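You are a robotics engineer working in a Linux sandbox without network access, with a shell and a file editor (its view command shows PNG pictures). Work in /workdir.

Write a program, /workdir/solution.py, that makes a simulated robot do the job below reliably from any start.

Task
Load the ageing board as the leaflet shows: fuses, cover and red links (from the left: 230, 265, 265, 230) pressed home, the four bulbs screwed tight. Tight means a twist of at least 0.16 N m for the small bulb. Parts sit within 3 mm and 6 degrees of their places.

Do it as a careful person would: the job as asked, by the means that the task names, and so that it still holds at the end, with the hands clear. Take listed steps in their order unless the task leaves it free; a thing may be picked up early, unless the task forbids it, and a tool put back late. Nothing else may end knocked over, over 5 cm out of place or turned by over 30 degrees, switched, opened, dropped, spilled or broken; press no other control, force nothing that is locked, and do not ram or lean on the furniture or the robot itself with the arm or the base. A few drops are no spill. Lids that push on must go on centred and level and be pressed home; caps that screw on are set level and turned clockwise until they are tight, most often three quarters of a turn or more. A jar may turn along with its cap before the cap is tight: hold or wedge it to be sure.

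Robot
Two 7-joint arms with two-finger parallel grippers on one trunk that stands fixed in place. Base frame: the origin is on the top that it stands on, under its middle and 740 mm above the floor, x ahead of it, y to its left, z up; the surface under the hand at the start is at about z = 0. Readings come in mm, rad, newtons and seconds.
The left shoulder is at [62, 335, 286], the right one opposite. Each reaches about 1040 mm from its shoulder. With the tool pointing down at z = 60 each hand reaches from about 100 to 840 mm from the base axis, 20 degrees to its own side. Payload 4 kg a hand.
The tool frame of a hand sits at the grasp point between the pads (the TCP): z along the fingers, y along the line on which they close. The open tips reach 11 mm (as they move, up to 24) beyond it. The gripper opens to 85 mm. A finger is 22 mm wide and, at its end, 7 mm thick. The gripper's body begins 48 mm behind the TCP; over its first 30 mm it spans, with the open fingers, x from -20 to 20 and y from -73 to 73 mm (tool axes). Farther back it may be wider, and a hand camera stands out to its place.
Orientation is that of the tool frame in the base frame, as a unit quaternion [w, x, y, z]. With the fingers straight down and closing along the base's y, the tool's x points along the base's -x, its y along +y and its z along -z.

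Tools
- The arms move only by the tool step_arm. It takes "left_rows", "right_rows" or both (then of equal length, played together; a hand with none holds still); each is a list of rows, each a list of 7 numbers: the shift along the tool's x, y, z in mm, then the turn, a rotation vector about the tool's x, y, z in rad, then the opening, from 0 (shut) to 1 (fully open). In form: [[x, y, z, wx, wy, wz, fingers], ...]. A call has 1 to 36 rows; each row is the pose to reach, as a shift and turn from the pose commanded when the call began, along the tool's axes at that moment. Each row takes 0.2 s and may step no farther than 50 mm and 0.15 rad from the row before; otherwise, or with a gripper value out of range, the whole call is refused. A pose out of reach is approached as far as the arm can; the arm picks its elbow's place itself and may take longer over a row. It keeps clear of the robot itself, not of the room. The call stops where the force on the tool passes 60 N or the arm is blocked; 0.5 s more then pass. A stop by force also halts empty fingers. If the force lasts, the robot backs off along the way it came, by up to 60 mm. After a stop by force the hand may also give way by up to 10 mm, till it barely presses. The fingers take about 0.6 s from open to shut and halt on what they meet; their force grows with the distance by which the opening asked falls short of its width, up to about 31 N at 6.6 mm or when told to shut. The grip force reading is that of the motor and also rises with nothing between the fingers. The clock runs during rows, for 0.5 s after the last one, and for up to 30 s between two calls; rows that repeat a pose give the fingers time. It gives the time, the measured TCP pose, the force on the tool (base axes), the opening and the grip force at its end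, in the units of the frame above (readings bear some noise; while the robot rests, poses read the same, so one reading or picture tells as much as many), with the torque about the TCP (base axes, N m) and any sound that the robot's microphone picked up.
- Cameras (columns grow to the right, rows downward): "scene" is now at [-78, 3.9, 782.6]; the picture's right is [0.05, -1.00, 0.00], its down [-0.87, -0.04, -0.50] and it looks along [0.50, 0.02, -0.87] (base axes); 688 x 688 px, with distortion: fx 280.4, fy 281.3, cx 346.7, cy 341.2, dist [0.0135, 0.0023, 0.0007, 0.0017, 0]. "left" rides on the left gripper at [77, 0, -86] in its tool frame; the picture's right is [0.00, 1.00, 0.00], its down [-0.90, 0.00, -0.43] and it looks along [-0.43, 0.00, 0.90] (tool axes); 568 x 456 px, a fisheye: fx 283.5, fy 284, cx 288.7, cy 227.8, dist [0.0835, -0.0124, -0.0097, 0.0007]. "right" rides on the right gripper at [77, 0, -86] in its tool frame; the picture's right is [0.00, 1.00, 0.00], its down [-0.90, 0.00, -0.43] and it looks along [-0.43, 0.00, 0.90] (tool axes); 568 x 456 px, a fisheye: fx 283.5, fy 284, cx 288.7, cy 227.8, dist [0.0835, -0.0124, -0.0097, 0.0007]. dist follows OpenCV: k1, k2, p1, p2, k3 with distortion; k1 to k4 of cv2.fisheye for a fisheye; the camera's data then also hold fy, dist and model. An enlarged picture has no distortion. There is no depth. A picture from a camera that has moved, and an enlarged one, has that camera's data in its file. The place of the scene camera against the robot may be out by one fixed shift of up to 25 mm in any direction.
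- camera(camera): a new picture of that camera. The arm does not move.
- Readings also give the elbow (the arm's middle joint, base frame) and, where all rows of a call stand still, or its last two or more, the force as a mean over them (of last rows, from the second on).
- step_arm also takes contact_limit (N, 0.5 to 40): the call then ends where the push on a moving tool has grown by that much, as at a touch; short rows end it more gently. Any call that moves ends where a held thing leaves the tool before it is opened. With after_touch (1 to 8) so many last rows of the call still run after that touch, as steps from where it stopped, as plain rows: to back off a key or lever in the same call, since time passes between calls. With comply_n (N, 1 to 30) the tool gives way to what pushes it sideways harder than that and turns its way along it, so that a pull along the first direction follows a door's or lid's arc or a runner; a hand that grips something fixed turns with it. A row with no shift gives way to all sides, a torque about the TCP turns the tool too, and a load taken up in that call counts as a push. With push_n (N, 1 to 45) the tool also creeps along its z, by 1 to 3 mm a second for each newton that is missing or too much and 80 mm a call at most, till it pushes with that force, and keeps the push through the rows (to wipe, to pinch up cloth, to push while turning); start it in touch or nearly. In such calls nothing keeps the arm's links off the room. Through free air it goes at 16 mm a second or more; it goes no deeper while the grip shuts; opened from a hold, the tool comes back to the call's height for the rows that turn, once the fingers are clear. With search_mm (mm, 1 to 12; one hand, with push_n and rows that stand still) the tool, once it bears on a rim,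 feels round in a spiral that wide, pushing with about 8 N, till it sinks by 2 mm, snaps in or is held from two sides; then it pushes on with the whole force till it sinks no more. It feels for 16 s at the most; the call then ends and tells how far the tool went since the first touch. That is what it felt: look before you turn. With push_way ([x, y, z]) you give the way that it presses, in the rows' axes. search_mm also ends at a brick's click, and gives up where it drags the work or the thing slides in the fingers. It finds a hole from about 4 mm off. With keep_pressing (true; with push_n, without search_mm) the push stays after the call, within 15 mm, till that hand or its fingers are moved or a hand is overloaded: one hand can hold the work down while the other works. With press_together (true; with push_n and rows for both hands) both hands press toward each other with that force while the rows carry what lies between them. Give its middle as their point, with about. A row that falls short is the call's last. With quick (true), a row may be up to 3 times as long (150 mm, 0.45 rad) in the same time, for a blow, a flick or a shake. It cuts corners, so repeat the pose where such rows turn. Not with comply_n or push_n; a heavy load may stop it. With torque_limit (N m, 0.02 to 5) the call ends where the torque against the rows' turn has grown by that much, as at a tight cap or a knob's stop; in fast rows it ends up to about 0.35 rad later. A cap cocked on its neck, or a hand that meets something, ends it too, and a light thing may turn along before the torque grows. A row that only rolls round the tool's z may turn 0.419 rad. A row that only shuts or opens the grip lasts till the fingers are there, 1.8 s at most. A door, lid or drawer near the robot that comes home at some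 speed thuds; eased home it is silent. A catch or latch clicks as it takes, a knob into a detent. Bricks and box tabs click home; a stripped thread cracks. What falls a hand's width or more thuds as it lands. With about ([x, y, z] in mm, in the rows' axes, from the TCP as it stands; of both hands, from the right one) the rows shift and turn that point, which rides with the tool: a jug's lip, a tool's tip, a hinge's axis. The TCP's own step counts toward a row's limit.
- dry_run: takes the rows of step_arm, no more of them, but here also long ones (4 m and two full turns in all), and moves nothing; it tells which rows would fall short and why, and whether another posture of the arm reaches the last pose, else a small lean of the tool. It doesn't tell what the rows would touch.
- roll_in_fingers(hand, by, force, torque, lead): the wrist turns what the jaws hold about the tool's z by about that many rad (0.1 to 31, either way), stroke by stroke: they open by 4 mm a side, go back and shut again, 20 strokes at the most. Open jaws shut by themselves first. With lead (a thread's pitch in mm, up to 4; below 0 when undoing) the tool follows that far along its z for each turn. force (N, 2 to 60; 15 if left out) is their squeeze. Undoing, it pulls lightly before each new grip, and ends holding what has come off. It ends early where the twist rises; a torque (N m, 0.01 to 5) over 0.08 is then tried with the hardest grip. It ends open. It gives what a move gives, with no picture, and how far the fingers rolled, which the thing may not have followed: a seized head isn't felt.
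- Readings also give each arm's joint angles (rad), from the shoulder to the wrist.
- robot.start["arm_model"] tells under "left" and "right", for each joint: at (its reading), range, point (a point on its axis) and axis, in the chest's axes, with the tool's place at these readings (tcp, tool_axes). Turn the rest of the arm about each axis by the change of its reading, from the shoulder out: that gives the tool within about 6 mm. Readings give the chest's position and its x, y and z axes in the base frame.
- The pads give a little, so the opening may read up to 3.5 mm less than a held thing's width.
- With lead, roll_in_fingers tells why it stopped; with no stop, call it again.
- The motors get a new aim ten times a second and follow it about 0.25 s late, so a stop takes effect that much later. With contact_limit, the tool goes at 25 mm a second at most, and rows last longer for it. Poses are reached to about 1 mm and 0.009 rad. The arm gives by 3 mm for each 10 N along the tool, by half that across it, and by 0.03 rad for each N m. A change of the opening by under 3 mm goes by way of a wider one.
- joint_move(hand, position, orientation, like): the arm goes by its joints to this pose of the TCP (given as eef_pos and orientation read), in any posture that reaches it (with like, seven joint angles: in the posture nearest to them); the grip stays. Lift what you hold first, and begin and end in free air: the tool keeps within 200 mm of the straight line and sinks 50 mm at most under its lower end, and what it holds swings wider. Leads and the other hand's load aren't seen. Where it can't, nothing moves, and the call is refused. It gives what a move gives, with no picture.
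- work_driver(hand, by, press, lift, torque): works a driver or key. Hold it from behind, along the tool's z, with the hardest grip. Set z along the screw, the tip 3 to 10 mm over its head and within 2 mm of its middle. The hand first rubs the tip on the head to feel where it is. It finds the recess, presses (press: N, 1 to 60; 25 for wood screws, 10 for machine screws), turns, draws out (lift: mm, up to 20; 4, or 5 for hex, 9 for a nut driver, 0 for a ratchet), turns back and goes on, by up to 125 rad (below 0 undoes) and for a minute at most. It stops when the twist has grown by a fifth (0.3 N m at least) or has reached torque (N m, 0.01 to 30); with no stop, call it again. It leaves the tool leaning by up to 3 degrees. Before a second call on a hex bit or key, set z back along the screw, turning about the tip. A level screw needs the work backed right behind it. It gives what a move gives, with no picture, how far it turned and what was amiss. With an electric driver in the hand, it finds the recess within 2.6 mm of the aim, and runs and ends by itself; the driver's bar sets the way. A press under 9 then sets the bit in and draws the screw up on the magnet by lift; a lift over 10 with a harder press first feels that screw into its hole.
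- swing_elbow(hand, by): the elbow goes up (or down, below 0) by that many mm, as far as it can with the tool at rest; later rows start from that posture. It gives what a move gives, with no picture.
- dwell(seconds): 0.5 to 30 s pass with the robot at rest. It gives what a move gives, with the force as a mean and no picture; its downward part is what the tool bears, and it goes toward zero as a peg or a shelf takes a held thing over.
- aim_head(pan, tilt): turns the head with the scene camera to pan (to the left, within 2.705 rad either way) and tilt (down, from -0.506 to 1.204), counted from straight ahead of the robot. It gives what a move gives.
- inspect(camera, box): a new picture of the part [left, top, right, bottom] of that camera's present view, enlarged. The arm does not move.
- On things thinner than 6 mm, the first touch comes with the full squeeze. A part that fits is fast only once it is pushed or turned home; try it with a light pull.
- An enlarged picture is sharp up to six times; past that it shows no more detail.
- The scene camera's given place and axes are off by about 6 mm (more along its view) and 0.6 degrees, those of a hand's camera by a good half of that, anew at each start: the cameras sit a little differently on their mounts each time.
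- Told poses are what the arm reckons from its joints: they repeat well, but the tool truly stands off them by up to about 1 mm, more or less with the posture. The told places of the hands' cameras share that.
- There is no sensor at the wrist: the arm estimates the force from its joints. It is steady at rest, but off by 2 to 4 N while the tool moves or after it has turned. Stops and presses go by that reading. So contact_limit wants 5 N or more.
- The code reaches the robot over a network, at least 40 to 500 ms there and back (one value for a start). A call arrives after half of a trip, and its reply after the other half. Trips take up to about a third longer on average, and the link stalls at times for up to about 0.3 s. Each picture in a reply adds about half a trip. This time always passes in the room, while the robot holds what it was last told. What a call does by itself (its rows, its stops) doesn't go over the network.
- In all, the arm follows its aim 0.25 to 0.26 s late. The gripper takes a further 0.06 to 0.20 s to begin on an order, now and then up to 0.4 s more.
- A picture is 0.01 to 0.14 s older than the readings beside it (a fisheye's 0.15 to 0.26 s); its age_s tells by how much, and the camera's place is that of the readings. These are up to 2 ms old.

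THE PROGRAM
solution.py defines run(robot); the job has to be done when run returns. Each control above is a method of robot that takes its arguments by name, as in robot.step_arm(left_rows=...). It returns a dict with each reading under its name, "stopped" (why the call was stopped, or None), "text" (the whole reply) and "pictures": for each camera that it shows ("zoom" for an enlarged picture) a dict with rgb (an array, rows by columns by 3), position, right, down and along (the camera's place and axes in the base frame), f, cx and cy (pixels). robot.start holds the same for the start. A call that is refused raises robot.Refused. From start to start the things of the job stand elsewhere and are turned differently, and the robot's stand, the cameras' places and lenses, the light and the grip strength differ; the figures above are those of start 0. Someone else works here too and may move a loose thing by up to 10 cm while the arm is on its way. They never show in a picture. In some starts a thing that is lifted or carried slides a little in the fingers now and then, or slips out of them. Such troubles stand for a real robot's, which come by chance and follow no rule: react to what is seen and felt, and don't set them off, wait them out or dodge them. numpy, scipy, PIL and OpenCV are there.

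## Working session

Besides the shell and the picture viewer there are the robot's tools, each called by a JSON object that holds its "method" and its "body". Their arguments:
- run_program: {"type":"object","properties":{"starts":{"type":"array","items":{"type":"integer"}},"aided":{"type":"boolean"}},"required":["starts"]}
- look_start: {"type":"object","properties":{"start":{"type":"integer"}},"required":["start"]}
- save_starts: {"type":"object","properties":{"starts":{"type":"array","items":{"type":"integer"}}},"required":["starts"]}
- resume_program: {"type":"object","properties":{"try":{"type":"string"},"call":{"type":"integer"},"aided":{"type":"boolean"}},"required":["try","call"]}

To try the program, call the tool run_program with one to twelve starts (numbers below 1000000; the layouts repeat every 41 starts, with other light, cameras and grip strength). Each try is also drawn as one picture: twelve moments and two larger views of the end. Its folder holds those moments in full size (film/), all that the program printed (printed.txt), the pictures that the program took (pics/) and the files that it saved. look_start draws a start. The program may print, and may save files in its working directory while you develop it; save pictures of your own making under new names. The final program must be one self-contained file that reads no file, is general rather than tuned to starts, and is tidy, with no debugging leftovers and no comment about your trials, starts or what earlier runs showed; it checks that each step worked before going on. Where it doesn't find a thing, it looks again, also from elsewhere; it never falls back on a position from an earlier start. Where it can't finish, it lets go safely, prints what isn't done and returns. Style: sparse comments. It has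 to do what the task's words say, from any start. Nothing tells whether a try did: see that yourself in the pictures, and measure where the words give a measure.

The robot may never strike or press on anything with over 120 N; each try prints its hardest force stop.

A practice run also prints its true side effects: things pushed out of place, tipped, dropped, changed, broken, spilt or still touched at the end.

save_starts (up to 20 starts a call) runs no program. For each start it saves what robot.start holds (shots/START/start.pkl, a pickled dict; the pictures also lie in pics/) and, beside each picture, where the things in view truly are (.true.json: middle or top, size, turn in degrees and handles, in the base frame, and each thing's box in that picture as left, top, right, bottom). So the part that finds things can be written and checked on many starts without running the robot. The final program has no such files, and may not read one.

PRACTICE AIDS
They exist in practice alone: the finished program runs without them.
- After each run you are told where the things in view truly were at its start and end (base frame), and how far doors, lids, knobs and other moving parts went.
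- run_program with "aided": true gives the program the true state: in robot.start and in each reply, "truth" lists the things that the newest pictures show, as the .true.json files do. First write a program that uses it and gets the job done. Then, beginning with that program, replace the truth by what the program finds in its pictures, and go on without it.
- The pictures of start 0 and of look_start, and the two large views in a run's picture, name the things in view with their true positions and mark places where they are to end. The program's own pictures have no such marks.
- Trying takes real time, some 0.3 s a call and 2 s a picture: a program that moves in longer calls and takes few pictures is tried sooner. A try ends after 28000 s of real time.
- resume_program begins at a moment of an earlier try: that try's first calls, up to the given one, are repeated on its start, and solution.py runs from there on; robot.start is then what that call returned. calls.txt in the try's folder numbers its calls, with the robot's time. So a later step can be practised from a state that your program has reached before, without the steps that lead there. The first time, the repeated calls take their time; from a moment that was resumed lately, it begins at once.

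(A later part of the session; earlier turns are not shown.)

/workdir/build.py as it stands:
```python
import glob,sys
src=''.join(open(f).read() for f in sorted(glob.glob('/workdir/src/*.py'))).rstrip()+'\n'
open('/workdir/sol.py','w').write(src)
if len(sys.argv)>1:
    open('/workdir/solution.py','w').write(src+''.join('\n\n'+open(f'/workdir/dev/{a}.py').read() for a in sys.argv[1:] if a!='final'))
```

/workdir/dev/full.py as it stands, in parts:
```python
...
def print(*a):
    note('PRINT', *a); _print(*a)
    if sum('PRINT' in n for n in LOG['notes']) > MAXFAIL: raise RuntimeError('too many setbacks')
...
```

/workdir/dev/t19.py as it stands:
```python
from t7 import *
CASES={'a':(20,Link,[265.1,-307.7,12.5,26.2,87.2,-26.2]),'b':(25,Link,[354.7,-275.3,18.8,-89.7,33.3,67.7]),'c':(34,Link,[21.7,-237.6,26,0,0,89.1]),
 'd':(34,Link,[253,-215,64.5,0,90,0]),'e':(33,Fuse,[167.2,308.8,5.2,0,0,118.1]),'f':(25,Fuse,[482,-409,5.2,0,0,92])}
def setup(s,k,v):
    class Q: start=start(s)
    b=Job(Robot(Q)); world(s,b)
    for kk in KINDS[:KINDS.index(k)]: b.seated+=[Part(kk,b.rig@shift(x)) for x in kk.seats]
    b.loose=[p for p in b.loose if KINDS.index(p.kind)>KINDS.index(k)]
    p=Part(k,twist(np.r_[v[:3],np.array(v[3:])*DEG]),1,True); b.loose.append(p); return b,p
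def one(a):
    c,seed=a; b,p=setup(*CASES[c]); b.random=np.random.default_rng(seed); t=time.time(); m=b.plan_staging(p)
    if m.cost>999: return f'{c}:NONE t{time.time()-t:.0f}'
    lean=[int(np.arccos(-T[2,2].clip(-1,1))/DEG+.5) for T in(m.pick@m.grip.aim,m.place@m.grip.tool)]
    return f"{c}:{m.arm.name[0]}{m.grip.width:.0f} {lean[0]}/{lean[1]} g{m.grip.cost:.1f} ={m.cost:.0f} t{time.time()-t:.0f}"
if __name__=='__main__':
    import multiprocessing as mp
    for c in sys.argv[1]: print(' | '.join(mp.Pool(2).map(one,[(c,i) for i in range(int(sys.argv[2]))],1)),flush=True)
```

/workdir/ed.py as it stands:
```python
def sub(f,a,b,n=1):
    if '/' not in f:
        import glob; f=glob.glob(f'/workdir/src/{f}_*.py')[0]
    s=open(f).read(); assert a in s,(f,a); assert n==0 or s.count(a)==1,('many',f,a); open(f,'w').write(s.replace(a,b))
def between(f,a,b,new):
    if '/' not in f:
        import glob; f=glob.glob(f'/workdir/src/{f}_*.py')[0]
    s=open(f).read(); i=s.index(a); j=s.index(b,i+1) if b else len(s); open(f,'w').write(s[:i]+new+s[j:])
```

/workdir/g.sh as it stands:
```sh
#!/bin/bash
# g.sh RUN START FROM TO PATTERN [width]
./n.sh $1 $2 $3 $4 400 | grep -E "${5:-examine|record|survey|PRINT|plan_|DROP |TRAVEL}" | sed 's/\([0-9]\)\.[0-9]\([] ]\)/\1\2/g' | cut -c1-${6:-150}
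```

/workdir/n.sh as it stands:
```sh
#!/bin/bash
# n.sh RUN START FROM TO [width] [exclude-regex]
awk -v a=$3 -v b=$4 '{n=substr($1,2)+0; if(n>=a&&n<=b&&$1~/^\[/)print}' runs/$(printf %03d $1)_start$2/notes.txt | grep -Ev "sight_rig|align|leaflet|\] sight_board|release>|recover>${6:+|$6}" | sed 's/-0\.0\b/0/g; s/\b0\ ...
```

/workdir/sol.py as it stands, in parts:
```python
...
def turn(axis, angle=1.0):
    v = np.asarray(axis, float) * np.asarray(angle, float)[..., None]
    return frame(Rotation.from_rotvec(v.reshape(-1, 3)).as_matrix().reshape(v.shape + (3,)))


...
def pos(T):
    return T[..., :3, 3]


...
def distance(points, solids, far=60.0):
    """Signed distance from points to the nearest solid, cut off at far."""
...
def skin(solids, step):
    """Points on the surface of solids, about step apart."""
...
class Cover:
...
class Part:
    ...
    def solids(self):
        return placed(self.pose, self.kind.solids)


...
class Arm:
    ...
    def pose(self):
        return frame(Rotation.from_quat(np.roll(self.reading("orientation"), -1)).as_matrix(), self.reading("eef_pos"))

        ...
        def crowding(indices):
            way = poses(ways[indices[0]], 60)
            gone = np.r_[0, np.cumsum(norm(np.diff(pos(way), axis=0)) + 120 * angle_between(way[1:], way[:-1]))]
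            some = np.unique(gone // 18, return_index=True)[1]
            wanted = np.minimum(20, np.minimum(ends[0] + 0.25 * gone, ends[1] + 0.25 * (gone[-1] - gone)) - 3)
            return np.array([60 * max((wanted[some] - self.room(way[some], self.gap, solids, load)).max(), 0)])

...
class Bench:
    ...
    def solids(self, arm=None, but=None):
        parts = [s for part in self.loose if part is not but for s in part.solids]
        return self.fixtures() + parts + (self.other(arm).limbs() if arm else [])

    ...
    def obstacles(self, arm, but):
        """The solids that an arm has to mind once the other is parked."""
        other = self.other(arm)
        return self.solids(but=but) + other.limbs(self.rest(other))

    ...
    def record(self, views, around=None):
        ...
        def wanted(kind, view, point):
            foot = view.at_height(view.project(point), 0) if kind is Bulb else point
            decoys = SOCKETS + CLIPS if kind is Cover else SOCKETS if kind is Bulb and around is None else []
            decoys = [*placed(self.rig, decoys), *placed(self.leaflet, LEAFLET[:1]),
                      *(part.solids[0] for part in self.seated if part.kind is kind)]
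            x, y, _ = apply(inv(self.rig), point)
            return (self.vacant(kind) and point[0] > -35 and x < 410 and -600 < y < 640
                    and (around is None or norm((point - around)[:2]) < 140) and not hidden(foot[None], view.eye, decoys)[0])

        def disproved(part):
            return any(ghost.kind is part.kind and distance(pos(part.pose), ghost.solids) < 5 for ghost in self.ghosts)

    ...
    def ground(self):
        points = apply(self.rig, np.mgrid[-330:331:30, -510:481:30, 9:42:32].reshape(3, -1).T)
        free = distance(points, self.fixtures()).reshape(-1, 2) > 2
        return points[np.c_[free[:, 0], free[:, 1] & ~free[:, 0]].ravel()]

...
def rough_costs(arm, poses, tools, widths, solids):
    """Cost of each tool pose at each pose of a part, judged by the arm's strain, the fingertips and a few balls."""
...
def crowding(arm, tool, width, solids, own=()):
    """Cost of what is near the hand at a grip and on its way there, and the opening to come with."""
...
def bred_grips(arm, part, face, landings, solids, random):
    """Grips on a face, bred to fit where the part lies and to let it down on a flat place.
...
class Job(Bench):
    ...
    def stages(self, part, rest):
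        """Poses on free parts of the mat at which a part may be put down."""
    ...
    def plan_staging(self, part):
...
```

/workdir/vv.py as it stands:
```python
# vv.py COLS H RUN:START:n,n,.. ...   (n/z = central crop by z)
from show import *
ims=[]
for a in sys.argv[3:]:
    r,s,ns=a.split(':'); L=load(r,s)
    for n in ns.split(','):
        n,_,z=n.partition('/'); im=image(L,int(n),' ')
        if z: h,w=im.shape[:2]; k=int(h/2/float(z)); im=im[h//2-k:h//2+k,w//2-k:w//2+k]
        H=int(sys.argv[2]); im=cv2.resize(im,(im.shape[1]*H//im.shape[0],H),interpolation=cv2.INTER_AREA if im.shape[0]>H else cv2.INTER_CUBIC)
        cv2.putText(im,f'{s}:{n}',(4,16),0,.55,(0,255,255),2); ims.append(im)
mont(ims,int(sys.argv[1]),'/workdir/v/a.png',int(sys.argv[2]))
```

{"method": "run_program", "body": {"starts": [115,116,117,118,119,120,121,122,123,124,125,126]}}

```text
start 115: the program ran to its end; ended at 1628 s after 515 calls; force stops 0; side effects: none; picture: runs/021_start115/film.png
truly, at the start (base frame, mm): cartridge fuse middle [167.0, 309.0, 5.0], turned 29.0 degrees; cartridge fuse middle [190.0, 78.0, 5.0], turned -55.0 degrees; cartridge fuse middle [366.0, 203.0, 11.0], turned -21.0 degrees; cartridge fuse middle [363.0, 129.0, 11.0], turned 144.0 degrees; red link plug middle [453.0, 549.0, 19.0], turned -3.0 degrees; red link plug middle [126.0, 431.0, 19.0], turned -120.0 degrees; red link plug middle [427.0, 151.0, 19.0], turned -107.0 degrees; red link plug middle [423.0, 313.0, 19.0], turned -7.0 degrees; small bulb middle [113.0, 827.0, 43.0], turned -5.0 degrees; small bulb middle [124.0, 721.0, 43.0], turned -157.0 degrees; small bulb middle [332.0, 790.0, 49.0], turned 10.0 degrees; small bulb middle [289.0, 690.0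, 28.0], turned -16.0 degrees; clear fuse cover middle [331.0, 893.0, 20.0], turned -2.0 degrees; yellow lead middle [345.0, -131.0, 3.0]; ageing leaflet middle [609.0, 372.0, 133.0], turned -85.0 degrees; yellow plug middle [365.0, -236.0, 7.0], turned -1.0 degrees
truly, at the end (base frame, mm): cartridge fuse middle [295.0, 351.0, 46.0], turned 90.0 degrees; cartridge fuse middle [295.0, 591.0, 46.0], turned 90.0 degrees; cartridge fuse middle [295.0, 430.0, 46.0], turned -90.0 degrees; cartridge fuse middle [295.0, 511.0, 46.0], turned 90.0 degrees; red link plug middle [237.0, 420.0, 52.0], turned -90.0 degrees; red link plug middle [237.0, 359.0, 52.0], turned -90.0 degrees; red link plug middle [237.0, 599.0, 52.0], turned 90.0 degrees; red link plug middle [237.0, 501.0, 52.0], turned 90.0 degrees; small bulb middle [357.0, 350.0, 81.0], turned 78.0 degrees; small bulb middle [357.0, 430.0, 81.0], turned -31.0 degrees; small bulb middle [357.0, 510.0, 81.0], turned -115.0 degrees; small bulb middle [357.0, 590.0, 81.0], turned -9.0 degrees; clear fuse cover middle [295.0, 470.0, 52.0], turned 90.0 degrees
fuse: the fingers met something
fuse: the fingers met something
cover: DROPPED
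link: DROPPED
bulb: it does not go in
the board is loaded

start 116: the program ran to its end; ended at 1652 s after 508 calls; force stops 0; side effects: none; picture: runs/021_start116/film.png
truly, at the start (base frame, mm): cartridge fuse middle [310.0, -267.0, 5.0], turned 43.0 degrees; cartridge fuse middle [311.0, -477.0, 5.0], turned 20.0 degrees; cartridge fuse middle [393.0, -343.0, 5.0], turned -47.0 degrees; cartridge fuse middle [388.0, -398.0, 5.0], turned 120.0 degrees; red link plug middle [359.0, -222.0, 19.0], turned 115.0 degrees; red link plug middle [22.0, -237.0, 19.0], turned 179.0 degrees; red link plug middle [335.0, -365.0, 25.0], turned -91.0 degrees; red link plug middle [143.0, -482.0, 19.0], turned -8.0 degrees; small bulb middle [198.0, 240.0, 49.0], turned -90.0 degrees; small bulb middle [59.0, 217.0, 43.0], turned -177.0 degrees; small bulb middle [385.0, 255.0, 43.0], turned -180.0 degrees; small bulb middle [251.0, 136.0, 30.0], turned 120.0 degrees; clear fuse cover middle [312.0, 345.0, 20.0], turned 4.0 degrees; ageing leaflet middle [561.0, -157.0, 133.0], turned -89.0 degrees; yellow lead middle [295.0, -681.0, 3.0]
truly, at the end (base frame, mm): cartridge fuse middle [245.0, -41.0, 46.0], turned 90.0 degrees; cartridge fuse middle [245.0, -119.0, 46.0], turned 90.0 degrees; cartridge fuse middle [245.0, 41.0, 46.0], turned -90.0 degrees; cartridge fuse middle [245.0, -199.0, 46.0], turned 90.0 degrees; red link plug middle [187.0, -49.0, 52.0], turned 90.0 degrees; red link plug middle [187.0, -190.0, 52.0], turned -90.0 degrees; red link plug middle [187.0, -129.0, 52.0], turned 90.0 degrees; red link plug middle [187.0, 49.0, 52.0], turned 90.0 degrees; small bulb middle [307.0, -40.0, 81.0], turned 12.0 degrees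; small bulb middle [307.0, -200.0, 81.0], turned 14.0 degrees; small bulb middle [307.0, -120.0, 81.0], turned 5.0 degrees; small bulb middle [307.0, 40.0, 81.0], turned 42.0 degrees; clear fuse cover middle [245.0, -80.0, 52.0], turned -90.0 degrees
truly, parts that move: brown carton right wall turns from 90 (shut) to 0 (open) degrees: 2 at the start, 2 to 2 on the way, 2 at the end; brown carton back wall turns from 90 (shut) to 0 (open) degrees: 178 at the start, 178 to 178 on the way, 178 at the end; brown carton right top flap turns from 90 (shut) to 0 (open) degrees: -0 at the start, -0 to -0 on the way, -0 at the end
fuse: DROPPED
cover: DROPPED
link: DROPPED
bulb: DROPPED
the board is loaded

start 117: the program ran to its end; ended at 1980 s after 656 calls; force stops 0; side effects: none; picture: runs/021_start117/film.png
truly, at the start (base frame, mm): cartridge fuse middle [326.0, 54.0, 11.0], turned 178.0 degrees; cartridge fuse middle [253.0, -30.0, 5.0], turned 170.0 degrees; cartridge fuse middle [418.0, 273.0, 5.0], turned 164.0 degrees; cartridge fuse middle [495.0, 34.0, 5.0], turned -5.0 degrees; red link plug middle [113.0, 232.0, 19.0], turned 148.0 degrees; red link plug middle [553.0, 70.0, 19.0], turned -10.0 degrees; red link plug middle [133.0, 89.0, 19.0], turned -142.0 degrees; red link plug middle [282.0, -82.0, 19.0], turned -155.0 degrees; small bulb middle [61.0, 594.0, 43.0], turned 166.0 degrees; small bulb middle [132.0, 609.0, 43.0], turned 100.0 degrees; small bulb middle [332.0, 690.0, 49.0], turned 10.0 degrees; small bulb middle [292.0, 582.0, 27.0], turned 154.0 degrees; clear fuse cover middle [256.0, 774.0, 20.0], turned -172.0 degrees; ageing leaflet middle [604.0, 391.0, 133.0], turned -91.0 degrees; yellow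 lead middle [345.0, -231.0, 3.0]
truly, at the end (base frame, mm): cartridge fuse middle [295.0, 491.0, 46.0], turned -90.0 degrees; cartridge fuse middle [295.0, 249.0, 46.0], turned -90.0 degrees; cartridge fuse middle [295.0, 410.0, 46.0], turned -90.0 degrees; cartridge fuse middle [295.0, 330.0, 46.0], turned 90.0 degrees; red link plug middle [237.0, 401.0, 52.0], turned 90.0 degrees; red link plug middle [237.0, 320.0, 52.0], turned -90.0 degrees; red link plug middle [237.0, 260.0, 52.0], turned -90.0 degrees; red link plug middle [237.0, 500.0, 52.0], turned -90.0 degrees; small bulb middle [357.0, 330.0, 81.0], turned -75.0 degrees; small bulb middle [357.0, 410.0, 81.0], turned -97.0 degrees; small bulb middle [357.0, 250.0, 81.0], turned 123.0 degrees; small bulb middle [357.0, 490.0, 81.0], turned 138.0 degrees; clear fuse cover middle [295.0, 370.0, 52.0], turned 90.0 degrees
fuse: it is not where it was
fuse: DROPPED
cover: DROPPED
link: DROPPED
link: the grip is not right
link: the grip is not right
link: the grip is not right
link: the grip is not right
link: the grip is not right
link: the grip is not right
link: no hand can get at it
link: no hand can get at it
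link: the grip is not right
bulb: DROPPED
the board is loaded

start 118: the program ran to its end; ended at 2858 s after 781 calls; force stops 0; side effects: none; picture: runs/021_start118/film.png
truly, at the start (base frame, mm): cartridge fuse middle [353.0, 215.0, 11.0], turned 94.0 degrees; cartridge fuse middle [431.0, 86.0, 5.0], turned 27.0 degrees; cartridge fuse middle [439.0, 251.0, 5.0], turned 141.0 degrees; cartridge fuse middle [410.0, 172.0, 8.0], turned 1.0 degrees; red link plug middle [147.0, 263.0, 19.0], turned -113.0 degrees; red link plug middle [534.0, 110.0, 19.0], turned 132.0 degrees; red link plug middle [160.0, 350.0, 19.0], turned -47.0 degrees; red link plug middle [228.0, 95.0, 15.0], turned 54.0 degrees; small bulb middle [120.0, 837.0, 43.0], turned -40.0 degrees; small bulb middle [55.0, 681.0, 43.0], turned -45.0 degrees; small bulb middle [294.0, 790.0, 49.0], turned -155.0 degrees; small bulb middle [239.0, 672.0, 43.0], turned 94.0 degrees; clear fuse cover middle [364.0, 902.0, 20.0], turned -3.0 degrees; yellow lead middle [345.0, -131.0, 3.0]; ageing leaflet middle [599.0, 490.0, 133.0], turned -90.0 degrees; yellow plug middle [365.0, -236.0, 7.0], turned -1.0 degrees
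truly, at the end (base frame, mm): cartridge fuse middle [295.0, 430.0, 46.0], turned 90.0 degrees; cartridge fuse middle [295.0, 351.0, 46.0], turned 90.0 degrees; cartridge fuse middle [295.0, 511.0, 46.0], turned 90.0 degrees; cartridge fuse middle [295.0, 590.0, 46.0], turned 90.0 degrees; red link plug middle [237.0, 501.0, 52.0], turned -90.0 degrees; red link plug middle [237.0, 360.0, 52.0], turned -90.0 degrees; red link plug middle [237.0, 421.0, 52.0], turned -90.0 degrees; red link plug middle [237.0, 600.0, 52.0], turned 90.0 degrees; small bulb middle [357.0, 430.0, 81.0], turned 80.0 degrees; small bulb middle [357.0, 510.0, 81.0], turned 101.0 degrees; small bulb middle [357.0, 350.0, 81.0], turned 96.0 degrees; small bulb middle [357.0, 590.0, 81.0], turned -172.0 degrees; clear fuse cover middle [295.0, 470.0, 52.0], turned 90.0 degrees
truly, parts that move: brown carton right wall turns from 90 (shut) to 0 (open) degrees: 2 at the start, 2 to 2 on the way, 2 at the end; brown carton right bottom flap turns from 90 (shut) to 0 (open) degrees: -0 at the start, -0 to -0 on the way, -0 at the end; brown carton back wall turns from 90 (shut) to 0 (open) degrees: 178 at the start, 178 to 178 on the way, 178 at the end
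cover: DROPPED
link: DROPPED
bulb: none is found
bulb: none is found
the board is loaded

start 119: the program ran to its end; ended at 1493 s after 526 calls; force stops 0; side effects: none; picture: runs/021_start119/film.png
truly, at the start (base frame, mm): cartridge fuse middle [298.0, 103.0, 11.0], turned -89.0 degrees; cartridge fuse middle [243.0, 21.0, 11.0], turned 95.0 degrees; cartridge fuse middle [512.0, 77.0, 5.0], turned 122.0 degrees; cartridge fuse middle [343.0, -20.0, 5.0], turned 128.0 degrees; red link plug middle [152.0, 358.0, 19.0], turned 76.0 degrees; red link plug middle [63.0, 191.0, 19.0], turned -20.0 degrees; red link plug middle [117.0, 10.0, 19.0], turned 29.0 degrees; red link plug middle [232.0, -56.0, 19.0], turned 156.0 degrees; small bulb middle [67.0, 609.0, 43.0], turned -86.0 degrees; small bulb middle [198.0, 592.0, 20.0], turned -168.0 degrees; small bulb middle [332.0, 690.0, 49.0], turned 10.0 degrees; small bulb middle [354.0, 562.0, 43.0], turned 146.0 degrees; clear fuse cover middle [197.0, 784.0, 20.0], turned -7.0 degrees; ageing leaflet middle [625.0, 386.0, 133.0], turned -91.0 degrees; yellow lead middle [345.0, -231.0, 3.0]
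truly, at the end (base frame, mm): cartridge fuse middle [295.0, 411.0, 46.0], turned -90.0 degrees; cartridge fuse middle [295.0, 250.0, 46.0], turned 90.0 degrees; cartridge fuse middle [295.0, 329.0, 46.0], turned 90.0 degrees; cartridge fuse middle [295.0, 491.0, 46.0], turned 90.0 degrees; red link plug middle [237.0, 400.0, 52.0], turned 90.0 degrees; red link plug middle [237.0, 320.0, 52.0], turned -90.0 degrees; red link plug middle [237.0, 259.0, 52.0], turned -90.0 degrees; red link plug middle [237.0, 499.0, 52.0], turned -90.0 degrees; small bulb middle [357.0, 330.0, 81.0], turned 9.0 degrees; small bulb middle [357.0, 490.0, 81.0], turned -90.0 degrees; small bulb middle [357.0, 250.0, 81.0], turned -157.0 degrees; small bulb middle [357.0, 410.0, 81.0], turned -60.0 degrees; clear fuse cover middle [295.0, 370.0, 52.0], turned -90.0 degrees
fuse: it is not where it was
cover: the grip is not right
cover: DROPPED
link: DROPPED
bulb: DROPPED
bulb: it slipped out of the fingers
the board is loaded

start 120: the program ran to its end; ended at 1655 s after 534 calls; force stops 0; side effects: none; picture: runs/021_start120/film.png
truly, at the start (base frame, mm): cartridge fuse middle [332.0, 177.0, 5.0], turned -18.0 degrees; cartridge fuse middle [357.0, 29.0, 11.0], turned -43.0 degrees; cartridge fuse middle [435.0, 234.0, 5.0], turned 168.0 degrees; cartridge fuse middle [438.0, -34.0, 5.0], turned -175.0 degrees; red link plug middle [311.0, -45.0, 19.0], turned 150.0 degrees; red link plug middle [141.0, 255.0, 19.0], turned -66.0 degrees; red link plug middle [137.0, 82.0, 19.0], turned -22.0 degrees; red link plug middle [98.0, 7.0, 19.0], turned -179.0 degrees; small bulb middle [248.0, 690.0, 49.0], turned -90.0 degrees; small bulb middle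 [144.0, 591.0, 43.0], turned 56.0 degrees; small bulb middle [411.0, 612.0, 21.0], turned -56.0 degrees; small bulb middle [461.0, 533.0, 23.0], turned 144.0 degrees; clear fuse cover middle [417.0, 800.0, 20.0], turned -5.0 degrees; ageing leaflet middle [600.0, 277.0, 133.0], turned -82.0 degrees
truly, at the end (base frame, mm): cartridge fuse middle [295.0, 251.0, 46.0], turned 90.0 degrees; cartridge fuse middle [295.0, 330.0, 46.0], turned -90.0 degrees; cartridge fuse middle [295.0, 410.0, 46.0], turned -90.0 degrees; cartridge fuse middle [295.0, 490.0, 46.0], turned -90.0 degrees; red link plug middle [237.0, 500.0, 52.0], turned -90.0 degrees; red link plug middle [237.0, 400.0, 52.0], turned 90.0 degrees; red link plug middle [237.0, 260.0, 52.0], turned -90.0 degrees; red link plug middle [237.0, 321.0, 52.0], turned 90.0 degrees; small bulb middle [357.0, 330.0, 81.0], turned 80.0 degrees; small bulb middle [357.0, 410.0, 81.0], turned -112.0 degrees; small bulb middle [357.0, 490.0, 81.0], turned 144.0 degrees; small bulb middle [357.0, 250.0, 81.0], turned 103.0 degrees; clear fuse cover middle [295.0, 370.0, 52.0], turned -90.0 degrees
fuse: it is not where it was
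fuse: DROPPED
link: DROPPED
bulb: it does not screw in
bulb: it does not screw in
the board is loaded

start 121: the program ran to its end; ended at 1396 s after 456 calls; force stops 0; side effects: none; picture: runs/021_start121/film.png
truly, at the start (base frame, mm): cartridge fuse middle [309.0, -73.0, 11.0], turned -173.0 degrees; cartridge fuse middle [313.0, -131.0, 11.0], turned -76.0 degrees; cartridge fuse middle [440.0, -18.0, 5.0], turned 29.0 degrees; cartridge fuse middle [470.0, -89.0, 5.0], turned 15.0 degrees; red link plug middle [413.0, 93.0, 19.0], turned 1.0 degrees; red link plug middle [465.0, 44.0, 19.0], turned -145.0 degrees; red link plug middle [234.0, -235.0, 19.0], turned 171.0 degrees; red link plug middle [385.0, -255.0, 19.0], turned 92.0 degrees; small bulb middle [72.0, 457.0, 43.0], turned 135.0 degrees; small bulb middle [220.0, 359.0, 43.0], turned -19.0 degrees; small bulb middle [410.0, 464.0, 43.0], turned -43.0 degrees; small bulb middle [332.0, 410.0, 49.0], turned 60.0 degrees; clear fuse cover middle [297.0, 617.0, 20.0], turned 176.0 degrees; ageing leaflet middle [615.0, 197.0, 133.0], turned -88.0 degrees
truly, at the end (base frame, mm): cartridge fuse middle [295.0, 131.0, 46.0], turned -90.0 degrees; cartridge fuse middle [295.0, 291.0, 46.0], turned -90.0 degrees; cartridge fuse middle [295.0, 51.0, 46.0], turned -90.0 degrees; cartridge fuse middle [295.0, 211.0, 46.0], turned -90.0 degrees; red link plug middle [237.0, 299.0, 53.0], turned 90.0 degrees; red link plug middle [237.0, 201.0, 52.0], turned 90.0 degrees; red link plug middle [237.0, 60.0, 52.0], turned 90.0 degrees; red link plug middle [237.0, 121.0, 52.0], turned 90.0 degrees; small bulb middle [357.0, 50.0, 81.0], turned 73.0 degrees; small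 bulb middle [357.0, 290.0, 81.0], turned 25.0 degrees; small bulb middle [357.0, 210.0, 81.0], turned 67.0 degrees; small bulb middle [357.0, 130.0, 81.0], turned -104.0 degrees; clear fuse cover middle [295.0, 170.0, 52.0], turned 90.0 degrees
link: DROPPED
bulb: DROPPED
the board is loaded

start 122: the program ran to its end; ended at 956 s after 272 calls; force stops 0; side effects: none; picture: runs/021_start122/film.png
truly, at the start (base frame, mm): cartridge fuse middle [355.0, -306.0, 11.0], turned -82.0 degrees; cartridge fuse middle [362.0, -431.0, 5.0], turned -177.0 degrees; cartridge fuse middle [460.0, -232.0, 5.0], turned -152.0 degrees; cartridge fuse middle [502.0, -348.0, 5.0], turned 40.0 degrees; red link plug middle [460.0, 10.0, 19.0], turned 60.0 degrees; red link plug middle [418.0, -110.0, 19.0], turned 143.0 degrees; red link plug middle [516.0, -244.0, 19.0], turned 19.0 degrees; red link plug middle [142.0, -298.0, 19.0], turned 130.0 degrees; small bulb middle [65.0, 153.0, 43.0], turned -103.0 degrees; small bulb middle [186.0, 147.0, 43.0], turned 0.0 degrees; small bulb middle [332.0, 290.0, 49.0], turned 10.0 degrees; small bulb middle [332.0, 210.0, 49.0], turned 60.0 degrees; clear fuse cover middle [348.0, 386.0, 20.0], turned -178.0 degrees; ageing leaflet middle [604.0, 48.0, 133.0], turned -85.0 degrees; yellow lead middle [345.0, -631.0, 3.0]
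truly, at the end (base frame, mm): cartridge fuse middle [295.0, 91.0, 46.0], turned 90.0 degrees; cartridge fuse middle [295.0, -70.0, 46.0], turned -90.0 degrees; cartridge fuse middle [295.0, 10.0, 46.0], turned -90.0 degrees; cartridge fuse middle [295.0, -149.0, 46.0], turned 90.0 degrees; red link plug middle [460.0, 10.0, 19.0], turned 60.0 degrees; red link plug middle [418.0, -110.0, 19.0], turned 143.0 degrees; red link plug middle [516.0, -244.0, 19.0], turned 19.0 degrees; red link plug middle [142.0, -298.0, 19.0], turned 130.0 degrees; small bulb middle [65.0, 153.0, 43.0], turned -103.0 degrees; small bulb middle [186.0, 147.0, 43.0], turned 0.0 degrees; small bulb middle [333.0, 293.0, 49.0], turned 9.0 degrees; small bulb middle [336.0, 211.0, 49.0], turned 61.0 degrees; clear fuse cover middle [474.0, 236.0, 19.0], turned 93.0 degrees
cover: DROPPED
cover: no hand can get at it
cover: no hand can get at it
cover: no hand can get at it
cover: no hand can get at it
cover: no hand can get at it
cover: no hand can get at it
cover: no hand can get at it
cover: no hand can get at it
cover: no hand can get at it
cover: no hand can get at it
cover: no hand can get at it
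cover: no hand can get at it
cover: no hand can get at it
cover: no hand can get at it
cover: no hand can get at it
cover: no hand can get at it
cover: no hand can get at it
cover: no hand can get at it
cover: no hand can get at it
cover: no hand can get at it
cover: no hand can get at it
not done: 1 x cover, 4 x link, 4 x bulb

start 123: the program ran to its end; ended at 2065 s after 618 calls; force stops 0; side effects: none; picture: runs/021_start123/film.png
truly, at the start (base frame, mm): cartridge fuse middle [359.0, -226.0, 5.0], turned -9.0 degrees; cartridge fuse middle [358.0, -290.0, 11.0], turned -68.0 degrees; cartridge fuse middle [491.0, -213.0, 5.0], turned 10.0 degrees; cartridge fuse middle [512.0, -314.0, 5.0], turned -145.0 degrees; red link plug middle [131.0, -101.0, 19.0], turned -26.0 degrees; red link plug middle [451.0, -254.0, 19.0], turned -176.0 degrees; red link plug middle [138.0, -296.0, 19.0], turned -164.0 degrees; red link plug middle [185.0, -415.0, 19.0], turned -65.0 degrees; small bulb middle [149.0, 226.0, 43.0], turned -128.0 degrees; small bulb middle [230.0, 241.0, 49.0], turned -4.0 degrees; small bulb middle [289.0, 304.0, 49.0], turned 93.0 degrees; small bulb middle [349.0, 168.0, 43.0], turned 24.0 degrees; clear fuse cover middle [287.0, 393.0, 20.0], turned -3.0 degrees; ageing leaflet middle [521.0, 45.0, 133.0], turned -89.0 degrees
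truly, at the end (base frame, mm): cartridge fuse middle [295.0, -69.0, 46.0], turned -90.0 degrees; cartridge fuse middle [295.0, 11.0, 46.0], turned -90.0 degrees; cartridge fuse middle [295.0, 91.0, 46.0], turned 90.0 degrees; cartridge fuse middle [295.0, -149.0, 46.0], turned -90.0 degrees; red link plug middle [237.0, 1.0, 52.0], turned -90.0 degrees; red link plug middle [237.0, -79.0, 52.0], turned 90.0 degrees; red link plug middle [237.0, 100.0, 52.0], turned 90.0 degrees; red link plug middle [237.0, -141.0, 52.0], turned 90.0 degrees; small bulb middle [357.0, 10.0, 81.0], turned 95.0 degrees; small bulb middle [357.0, -150.0, 81.0], turned 120.0 degrees; small bulb middle [357.0, -70.0, 81.0], turned 87.0 degrees; small bulb middle [357.0, 90.0, 81.0], turned -169.0 degrees; clear fuse cover middle [295.0, -30.0, 52.0], turned -90.0 degrees
truly, parts that move: brown carton right bottom flap turns from 90 (shut) to 0 (open) degrees: -0 at the start, -0 to -0 on the way, -0 at the end; brown carton back bottom flap turns from 90 (shut) to 0 (open) degrees: 0 at the start, 0 to 0 on the way, 0 at the end; brown carton right wall turns from 90 (shut) to 0 (open) degrees: 2 at the start, 2 to 2 on the way, 2 at the end
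fuse: it is not where it was
cover: DROPPED
link: DROPPED
bulb: DROPPED
bulb: it is not where it was
bulb: it is not where it was
bulb: the grip is not right
the board is loaded

start 124: the program ran to its end; ended at 1033 s after 304 calls; force stops 0; side effects: none; picture: runs/021_start124/film.png
truly, at the start (base frame, mm): cartridge fuse middle [402.0, -122.0, 5.0], turned 169.0 degrees; cartridge fuse middle [299.0, -216.0, 11.0], turned -72.0 degrees; cartridge fuse middle [520.0, -134.0, 5.0], turned 79.0 degrees; cartridge fuse middle [256.0, -192.0, 11.0], turned -97.0 degrees; red link plug middle [110.0, -247.0, 19.0], turned -86.0 degrees; red link plug middle [367.0, -347.0, 19.0], turned 29.0 degrees; red link plug middle [133.0, -34.0, 19.0], turned 62.0 degrees; red link plug middle [153.0, 137.0, 19.0], turned 160.0 degrees; small bulb middle [248.0, 390.0, 49.0], turned -90.0 degrees; small bulb middle [205.0, 262.0, 43.0], turned -148.0 degrees; small bulb middle [332.0, 390.0, 49.0], turned 10.0 degrees; small bulb middle [332.0, 310.0, 49.0], turned 60.0 degrees; clear fuse cover middle [282.0, 496.0, 20.0], turned 176.0 degrees; ageing leaflet middle [532.0, 143.0, 133.0], turned -84.0 degrees
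truly, at the end (base frame, mm): cartridge fuse middle [295.0, -51.0, 46.0], turned -90.0 degrees; cartridge fuse middle [295.0, 29.0, 46.0], turned -90.0 degrees; cartridge fuse middle [295.0, 109.0, 46.0], turned 90.0 degrees; cartridge fuse middle [295.0, 190.0, 46.0], turned -90.0 degrees; red link plug middle [110.0, -247.0, 19.0], turned -86.0 degrees; red link plug middle [367.0, -347.0, 19.0], turned 29.0 degrees; red link plug middle [133.0, -34.0, 19.0], turned 62.0 degrees; red link plug middle [153.0, 137.0, 19.0], turned 160.0 degrees; small bulb middle [246.0, 387.0, 49.0], turned -92.0 degrees; small bulb middle [205.0, 262.0, 43.0], turned -148.0 degrees; small bulb middle [335.0, 392.0, 49.0], turned -5.0 degrees; small bulb middle [328.0, 309.0, 49.0], turned 62.0 degrees; clear fuse cover middle [407.0, 363.0, 19.0], turned 96.0 degrees
fuse: DROPPED
fuse: it is not where it was
cover: DROPPED
cover: no hand can get at it
cover: no hand can get at it
cover: no hand can get at it
cover: no hand can get at it
cover: no hand can get at it
cover: no hand can get at it
cover: no hand can get at it
cover: no hand can get at it
cover: no hand can get at it
cover: no hand can get at it
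cover: no hand can get at it
cover: no hand can get at it
cover: no hand can get at it
cover: no hand can get at it
cover: no hand can get at it
cover: no hand can get at it
cover: no hand can get at it
cover: no hand can get at it
cover: no hand can get at it
cover: no hand can get at it
cover: no hand can get at it
not done: 1 x cover, 4 x link, 4 x bulb

start 125: the program ran to its end; ended at 1319 s after 427 calls; force stops 0; side effects: none; picture: runs/021_start125/film.png
truly, at the start (base frame, mm): cartridge fuse middle [288.0, -156.0, 10.0], turned 5.0 degrees; cartridge fuse middle [325.0, -259.0, 11.0], turned -6.0 degrees; cartridge fuse middle [427.0, -132.0, 5.0], turned -128.0 degrees; cartridge fuse middle [433.0, -293.0, 5.0], turned 131.0 degrees; red link plug middle [149.0, -222.0, 19.0], turned 15.0 degrees; red link plug middle [444.0, -271.0, 19.0], turned -30.0 degrees; red link plug middle [414.0, 17.0, 19.0], turned 47.0 degrees; red link plug middle [133.0, -149.0, 19.0], turned -173.0 degrees; small bulb middle [272.0, 410.0, 23.0], turned 180.0 degrees; small bulb middle [62.0, 138.0, 43.0], turned -2.0 degrees; small bulb middle [378.0, 361.0, 43.0], turned -21.0 degrees; small bulb middle [332.0, 260.0, 49.0], turned 60.0 degrees; clear fuse cover middle [461.0, 439.0, 20.0], turned -1.0 degrees; ageing leaflet middle [605.0, -41.0, 133.0], turned -94.0 degrees
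truly, at the end (base frame, mm): cartridge fuse middle [295.0, -21.0, 46.0], turned 90.0 degrees; cartridge fuse middle [295.0, -101.0, 46.0], turned 90.0 degrees; cartridge fuse middle [295.0, 61.0, 46.0], turned -90.0 degrees; cartridge fuse middle [295.0, 141.0, 46.0], turned 90.0 degrees; red link plug middle [237.0, 149.0, 52.0], turned -90.0 degrees; red link plug middle [237.0, 51.0, 52.0], turned 90.0 degrees; red link plug middle [237.0, -90.0, 52.0], turned -90.0 degrees; red link plug middle [237.0, -29.0, 52.0], turned 90.0 degrees; small bulb middle [357.0, -100.0, 81.0], turned 13.0 degrees; small bulb middle [357.0, 140.0, 81.0], turned -171.0 degrees; small bulb middle [357.0, 60.0, 81.0], turned -3.0 degrees; small bulb middle [357.0, -20.0, 81.0], turned -122.0 degrees; clear fuse cover middle [295.0, 20.0, 52.0], turned -90.0 degrees
truly, parts that move: brown carton right bottom flap turns from 90 (shut) to 0 (open) degrees: -0 at the start, -0 to -0 on the way, -0 at the end; brown carton right wall turns from 90 (shut) to 0 (open) degrees: 2 at the start, 2 to 2 on the way, 2 at the end
fuse: DROPPED
cover: DROPPED
link: DROPPED
bulb: DROPPED
the board is loaded

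start 126: the program ran to its end; ended at 1806 s after 495 calls; force stops 0; side effects: none; picture: runs/021_start126/film.png
truly, at the start (base frame, mm): cartridge fuse middle [362.0, -209.0, 5.0], turned -168.0 degrees; cartridge fuse middle [318.0, -392.0, 8.0], turned -121.0 degrees; cartridge fuse middle [501.0, -278.0, 5.0], turned -2.0 degrees; cartridge fuse middle [526.0, -393.0, 5.0], turned 115.0 degrees; red link plug middle [457.0, -213.0, 19.0], turned 117.0 degrees; red link plug middle [129.0, -223.0, 19.0], turned -3.0 degrees; red link plug middle [420.0, -120.0, 7.0], turned 55.0 degrees; red link plug middle [179.0, -164.0, 19.0], turned 0.0 degrees; small bulb middle [248.0, 290.0, 49.0], turned -90.0 degrees; small bulb middle [190.0, 85.0, 43.0], turned -22.0 degrees; small bulb middle [339.0, 251.0, 49.0], turned -96.0 degrees; small bulb middle [298.0, 169.0, 23.0], turned 96.0 degrees; clear fuse cover middle [413.0, 354.0, 20.0], turned 0.0 degrees; ageing leaflet middle [607.0, -24.0, 133.0], turned -94.0 degrees
truly, at the end (base frame, mm): cartridge fuse middle [295.0, 90.0, 46.0], turned 90.0 degrees; cartridge fuse middle [295.0, -70.0, 46.0], turned -90.0 degrees; cartridge fuse middle [295.0, -149.0, 46.0], turned -90.0 degrees; cartridge fuse middle [295.0, 11.0, 46.0], turned -90.0 degrees; red link plug middle [237.0, -79.0, 52.0], turned -90.0 degrees; red link plug middle [237.0, 100.0, 52.0], turned 90.0 degrees; red link plug middle [237.0, 1.0, 52.0], turned 90.0 degrees; red link plug middle [237.0, -141.0, 52.0], turned -90.0 degrees; small bulb middle [357.0, -70.0, 81.0], turned 99.0 degrees; small bulb middle [357.0, 10.0, 81.0], turned 149.0 degrees; small bulb middle [357.0, 90.0, 81.0], turned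 -43.0 degrees; small bulb middle [357.0, -150.0, 81.0], turned -84.0 degrees; clear fuse cover middle [295.0, -30.0, 52.0], turned -90.0 degrees
fuse: the fingers met something
cover: DROPPED
link: DROPPED
the board is loaded
```

```bash
cd /workdir; for s in 122 124; do echo == $s; ./g.sh 21 $s 100 2000 "record.*cover|PRINT cov|DROP c|plan_st|pick gap.*cover|leaflet" 230 | head -12; done; echo == 118; ./g.sh 21 118 0 2000 "bulb" 170 | head -50
```

```text
== 122
[154 v39] record cover[347 385 33 0 0 -88] 0.99S; bulb[332 289 68 0 0 14] 0.94S
[161 v40] pick gap 9 cover[347 386 33 0 0 -88] 0.99 hold [0 0 21 -122 -122 10]
[162 v40] DROP cover [393 163 188 -159 72 13]
[164 v40] PRINT cover: DROPPED
[170 v42] record cover[466 235 8 166 4 -65] 1.00S; bulb[339 212 67 -9 -2 -154] 0.94S
[170 v42] plan_staging False
[170 v42] PRINT cover: no hand can get at it
[175 v44] record cover[465 235 8 166 3 -65] 0.98S
[175 v44] plan_staging False
[175 v44] PRINT cover: no hand can get at it
[180 v46] record cover[465 235 8 166 4 -65] 0.99S
[180 v46] plan_staging False
== 124
[186 v49] record cover[281 495 33 0 0 -94] 1.00S; bulb[331 386 64 0 0 -63] 0.88S
[193 v50] pick gap 9 cover[282 495 33 0 0 -94] 1.00 hold [-0 0 20 -122 -122 10]
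[194 v50] DROP cover [371 335 239 -165 60 14]
[196 v50] PRINT cover: DROPPED
[202 v52] record cover[415 363 8 -7 136 2] 0.84S; bulb[325 307 67 1 -9 15] 0.97S; bulb[336 393 66 -8 -2 -149] 0.96S
[202 v52] plan_staging False
[202 v52] PRINT cover: no hand can get at it
[207 v54] record cover[416 363 8 -7 136 2] 0.82S; bulb[325 308 67 1 -9 16] 0.96S
[207 v54] plan_staging False
[207 v54] PRINT cover: no hand can get at it
[212 v56] record cover[416 363 8 -7 136 2] 0.85S; bulb[325 308 67 1 -9 15] 0.96S
[212 v56] plan_staging False
== 118
[16 v7] record link[145 264 26 0 0 155] 1.00; bulb[54 678 66 0 0 -89] 0.91
[17 v8] record bulb[54 676 67 0 0 69] 0.98; bulb[119 831 66 -3 -3 -87] 0.96
[22 v12] record cover[364 901 33 0 0 -93] 1.00; bulb[295 788 56 0 0 25] 0.76; bulb[238 675 67 -1 -0 -120] 0.92; bulb[58 684 66 0 0 -149] 0.98
[24 v13] record cover[363 901 33 0 0 86] 1.00; bulb[292 790 67 0 0 94] 0.82; bulb[239 675 64 0 0 -131] 0.96
[158 v40] record cover[279 766 25 -73 66 73] 0.85S; bulb[237 671 61 0 0 101] 0.94S
[378 v82] pick> bulb[237 671 61 0 0 101] 0.94
[385 v83] pick gap 44 bulb[238 671 61 0 0 -92] 0.94 hold [0 0 8 0 -180 0]
[400 v86] examine> bulb[58 684 66 0 0 -149] 0.98
[405 v88] record bulb[55 680 61 0 0 19] 0.85S
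[405 v88] pick> bulb[55 680 61 0 0 19] 0.85
[412 v89] pick gap 44 bulb[54 680 61 0 0 34] 0.85 hold [0 0 9 180 0 0]
[427 v92] examine> bulb[119 831 66 -3 -3 -87] 0.96
[433 v94] record bulb[119 836 61 0 0 -2] 0.91S
[433 v94] pick> bulb[119 836 61 0 0 -2] 0.91
[440 v95] pick gap 43 bulb[119 836 61 0 0 60] 0.91 hold [-0 0 9 180 0 0]
[454 v98] examine> bulb[292 790 67 0 0 94] 0.82
[464 v103] record bulb[277 385 82 19 -37 51] 0.68; bulb[276 326 80 77 -63 77] 0.69
[465 v104] record bulb[280 377 81 49 -72 55] 0.65; bulb[280 327 79 80 -62 79] 0.69
[467 v106] record bulb[286 370 81 -26 -46 -55] 0.66
[468 v107] record bulb[277 372 81 -4 -16 -27] 0.65
[469 v108] record bulb[282 516 78 -6 -12 -56] 0.68
[469 v108] examine> bulb[280 327 79 80 -62 79] 0.69
[478 v112] record bulb[295 583 80 37 -84 37] 0.71
[478 v112] examine> bulb[295 583 80 37 -84 37] 0.71
[486 v116] record bulb[310 549 83 34 -27 97] 0.73; bulb[317 360 71 0 0 -45] 0.66
[486 v116] examine> bulb[310 549 83 34 -27 97] 0.73
[496 v121] record bulb[321 352 80 0 0 -103] 0.76; bulb[338 467 70 0 -90 0] 0.63
[496 v121] examine> bulb[321 352 80 0 0 -103] 0.76
[500 v123] record bulb[331 471 73 0 -66 0] 0.61S
[508 v126] record bulb[322 376 79 70 -75 64] 0.68
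[508 v126] examine> bulb[322 376 79 70 -75 64] 0.68
[516 v130] record bulb[330 339 80 78 -63 78] 0.68
[516 v130] examine> bulb[330 339 80 78 -63 78] 0.68
[520 v132] record bulb[310 348 88 44 -7 156] 0.64S
[526 v135] record bulb[-57 203 22 68 -70 68] 0.70; bulb[-58 86 23 -56 -72 -60] 0.72
[526 v135] examine> bulb[-58 86 23 -56 -72 -60] 0.72
[537 v139] record bulb[294 441 82 37 -84 37] 0.80
[537 v139] examine> bulb[294 441 82 37 -84 37] 0.80
[545 v143] record bulb[-42 512 30 -53 -86 -46] 0.72; bulb[-49 707 23 67 -64 73] 0.76
[545 v143] examine> bulb[-49 707 23 67 -64 73] 0.76
[554 v147] record bulb[305 638 80 72 -0 163] 0.63
[554 v147] examine> bulb[305 638 80 72 -0 163] 0.63
[565 v152] record bulb[268 573 81 -58 -67 -66] 0.61; bulb[268 625 81 -72 -70 -68] 0.72
[565 v152] examine> bulb[268 625 81 -72 -70 -68] 0.72
[574 v156] record bulb[544 253 56 37 -25 107] 0.62
[574 v156] examine> bulb[544 253 56 37 -25 107] 0.62
[582 v160] record bulb[325 362 81 71 -71 67] 0.73; bulb[313 566 71 64 -1 166] 0.74
[582 v160] examine> bulb[313 566 71 64 -1 166] 0.74
[588 v163] PRINT bulb: none is found
[592 v165] record bulb[279 381 82 31 -39 72] 0.69
```

```bash
cd /workdir && ./g.sh 21 118 690 2000 "record.*S|PRINT|pick gap" 170 | head; python3 vv.py 4 330 21:118:13,40,99,100,101,108,139,143
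```

```text
[758 v248] record bulb[363 1099 25 88 -35 111] 0.63S
[765 v249] pick gap 43 bulb[362 1100 25 84 -62 132] 0.63 hold [0 0 15 155 0 -90]
[781 v252] PRINT the board is loaded
```

View /workdir/v/a.png

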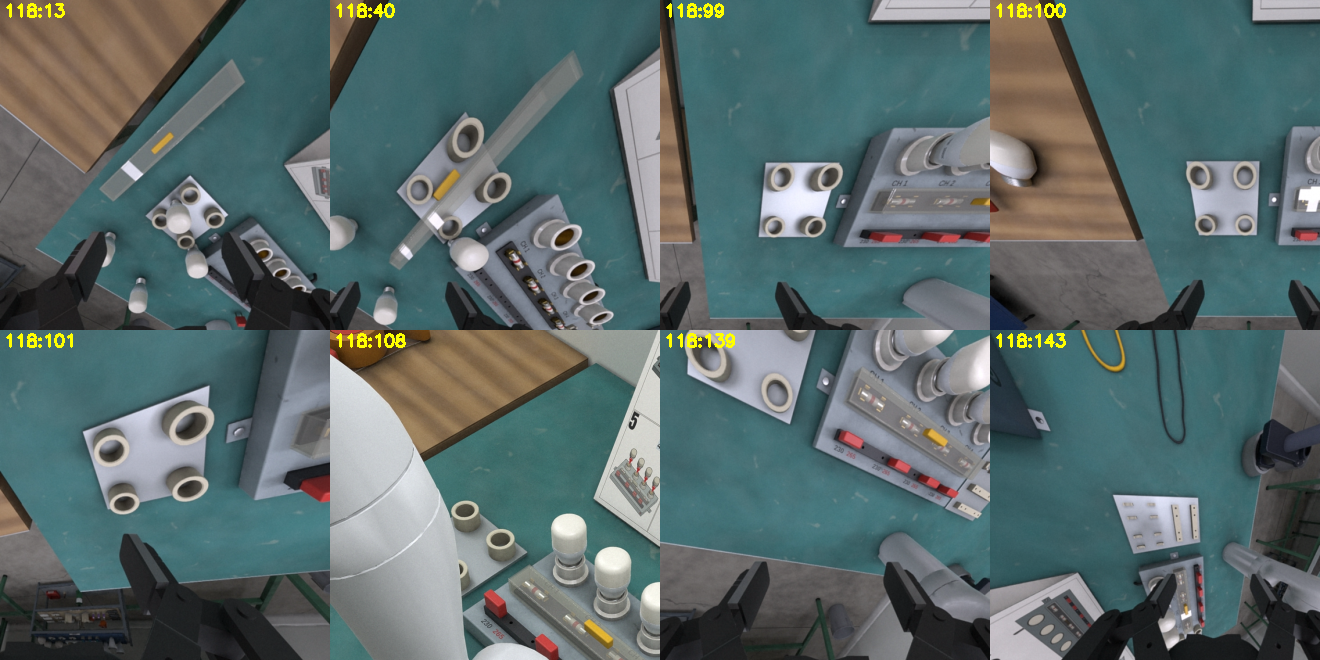

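```bash
cd /workdir && cat > e_tmp.py <<'E'
from ed import *
sub('g','''            return any(ghost.kind is part.kind and distance(pos(part.pose), ghost.solids) < 5 for ghost in self.ghosts)''','''            faint = part.kind is Bulb and part.agree < 0.8
            return any(distance(pos(part.pose), ghost.solids, 99) < (80 if faint and ghost.agree < 0.8 else 5)
                       for ghost in self.ghosts if ghost.kind is part.kind)''')
sub('g',"-600 < y < 640","-600 < y < 680")
sub('g',"-510:481:30","-510:661:30")
E
python3 e_tmp.py; python3 build.py; grep -h leaflet runs/021_start12[24]/notes.txt; python3 vv.py 4 330 21:122:41,42 21:124:51,52; cat > dev/t31.py <<'E'
from t19 import *
C={122:(40,[465.5,235,8.5,166,3.5,-65.5]),124:(1,[416,363,8.5,-7,136,2.5])}
def one(c):
    s,v=C[c]; b,p=setup(s,Cover,v); out=f'{c} clear {distance(skin(p.solids,5)+5*Z,b.solids(but=p)).min():.0f} stages {[len(b.stages(p,r)) for r in range(3)]}\n'
    for arm in b.arms:
        S=b.obstacles(arm,p)
        for fi,f in enumerate(Cover.faces):
            g,l=bred_grips(arm,p,f,[(Cover.rests[r]@turn(Z,a),c) for r,c in((0,2),(1,5),(2,27)) for a in (0,np.pi)],S,b.random)
            rc=rough_costs(arm,p.pose[None],g.aim,g.width,S)[0]
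            cr=[crowding(arm,p.pose@x.aim,x.width,S,p.solids)[0] for x in g[:20]]
            out+=f' {arm.name[0]}{fi} w{f.width} g{g.cost[0]:.1f} land{l[0]:.0f} rough{rc.min():.1f} crowd{min(cr):.1f};'
        out+='\n'
    m=b.plan_staging(p)
    return out+str(m.cost)
if __name__=='__main__':
    import multiprocessing as mp
    for r in mp.Pool(2).imap(one,C): print(r,flush=True)
E
python3 dev/t31.py
```

```text
[5 v1] find_leaflet ([604.1, 37.2, 20.0, 0.1, 0.1, 4.4], array([1.]))
[15 v5] find_leaflet ([606.8, 50.9, 0.0, 0.0, 0.0, 5.1], array([1.]))
[4 v1] find_leaflet ([541.3, 145.9, 19.6, -0.1, -0.0, 6.2], array([0.97]))
[12 v5] find_leaflet ([535.2, 144.5, 0.0, 0.0, 0.0, 5.7], array([0.9]))
122 clear -2 stages [4, 3, 2]
 l0 w10 g4.3 land40 roughinf crowdinf; l1 w44 g4.4 land6 rough1.3 crowdinf; l2 w38 g2.5 land28 roughinf crowdinf; l3 w46 g5.6 land28 rough0.7 crowdinf; l4 w46 g4.4 land35 roughinf crowdinf; l5 w26 g4.6 land6 rough1.6 crowdinf; l6 w26 g7.0 land6 roughinf crowdinf;
 r0 w10 g5.7 land41 roughinf crowdinf; r1 w44 g3.6 land6 rough0.5 crowdinf; r2 w38 g3.9 land28 roughinf crowdinf; r3 w46 g1.4 land27 roughinf crowdinf; r4 w46 g4.3 land29 roughinf crowdinf; r5 w26 g1.6 land5 roughinf crowdinf; r6 w26 g2.1 land5 roughinf crowdinf;
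inf
124 clear -4 stages [6, 4, 3]
 l0 w10 g5.2 land39 roughinf crowdinf; l1 w44 g3.9 land6 roughinf crowdinf; l2 w38 g7.5 land45 roughinf crowdinf; l3 w46 g3.5 land27 roughinf crowdinf; l4 w46 g3.9 land28 roughinf crowdinf; l5 w26 g2.3 land6 roughinf crowdinf; l6 w26 g2.2 land5 roughinf crowdinf;
 r0 w10 g4.1 land37 roughinf crowdinf; r1 w44 g3.6 land6 roughinf crowdinf; r2 w38 g3.5 land31 roughinf crowdinf; r3 w46 g3.9 land27 roughinf crowdinf; r4 w46 g4.1 land29 roughinf crowdinf; r5 w26 g2.2 land6 roughinf crowdinf; r6 w26 g3.0 land5 roughinf crowdinf;
inf
```

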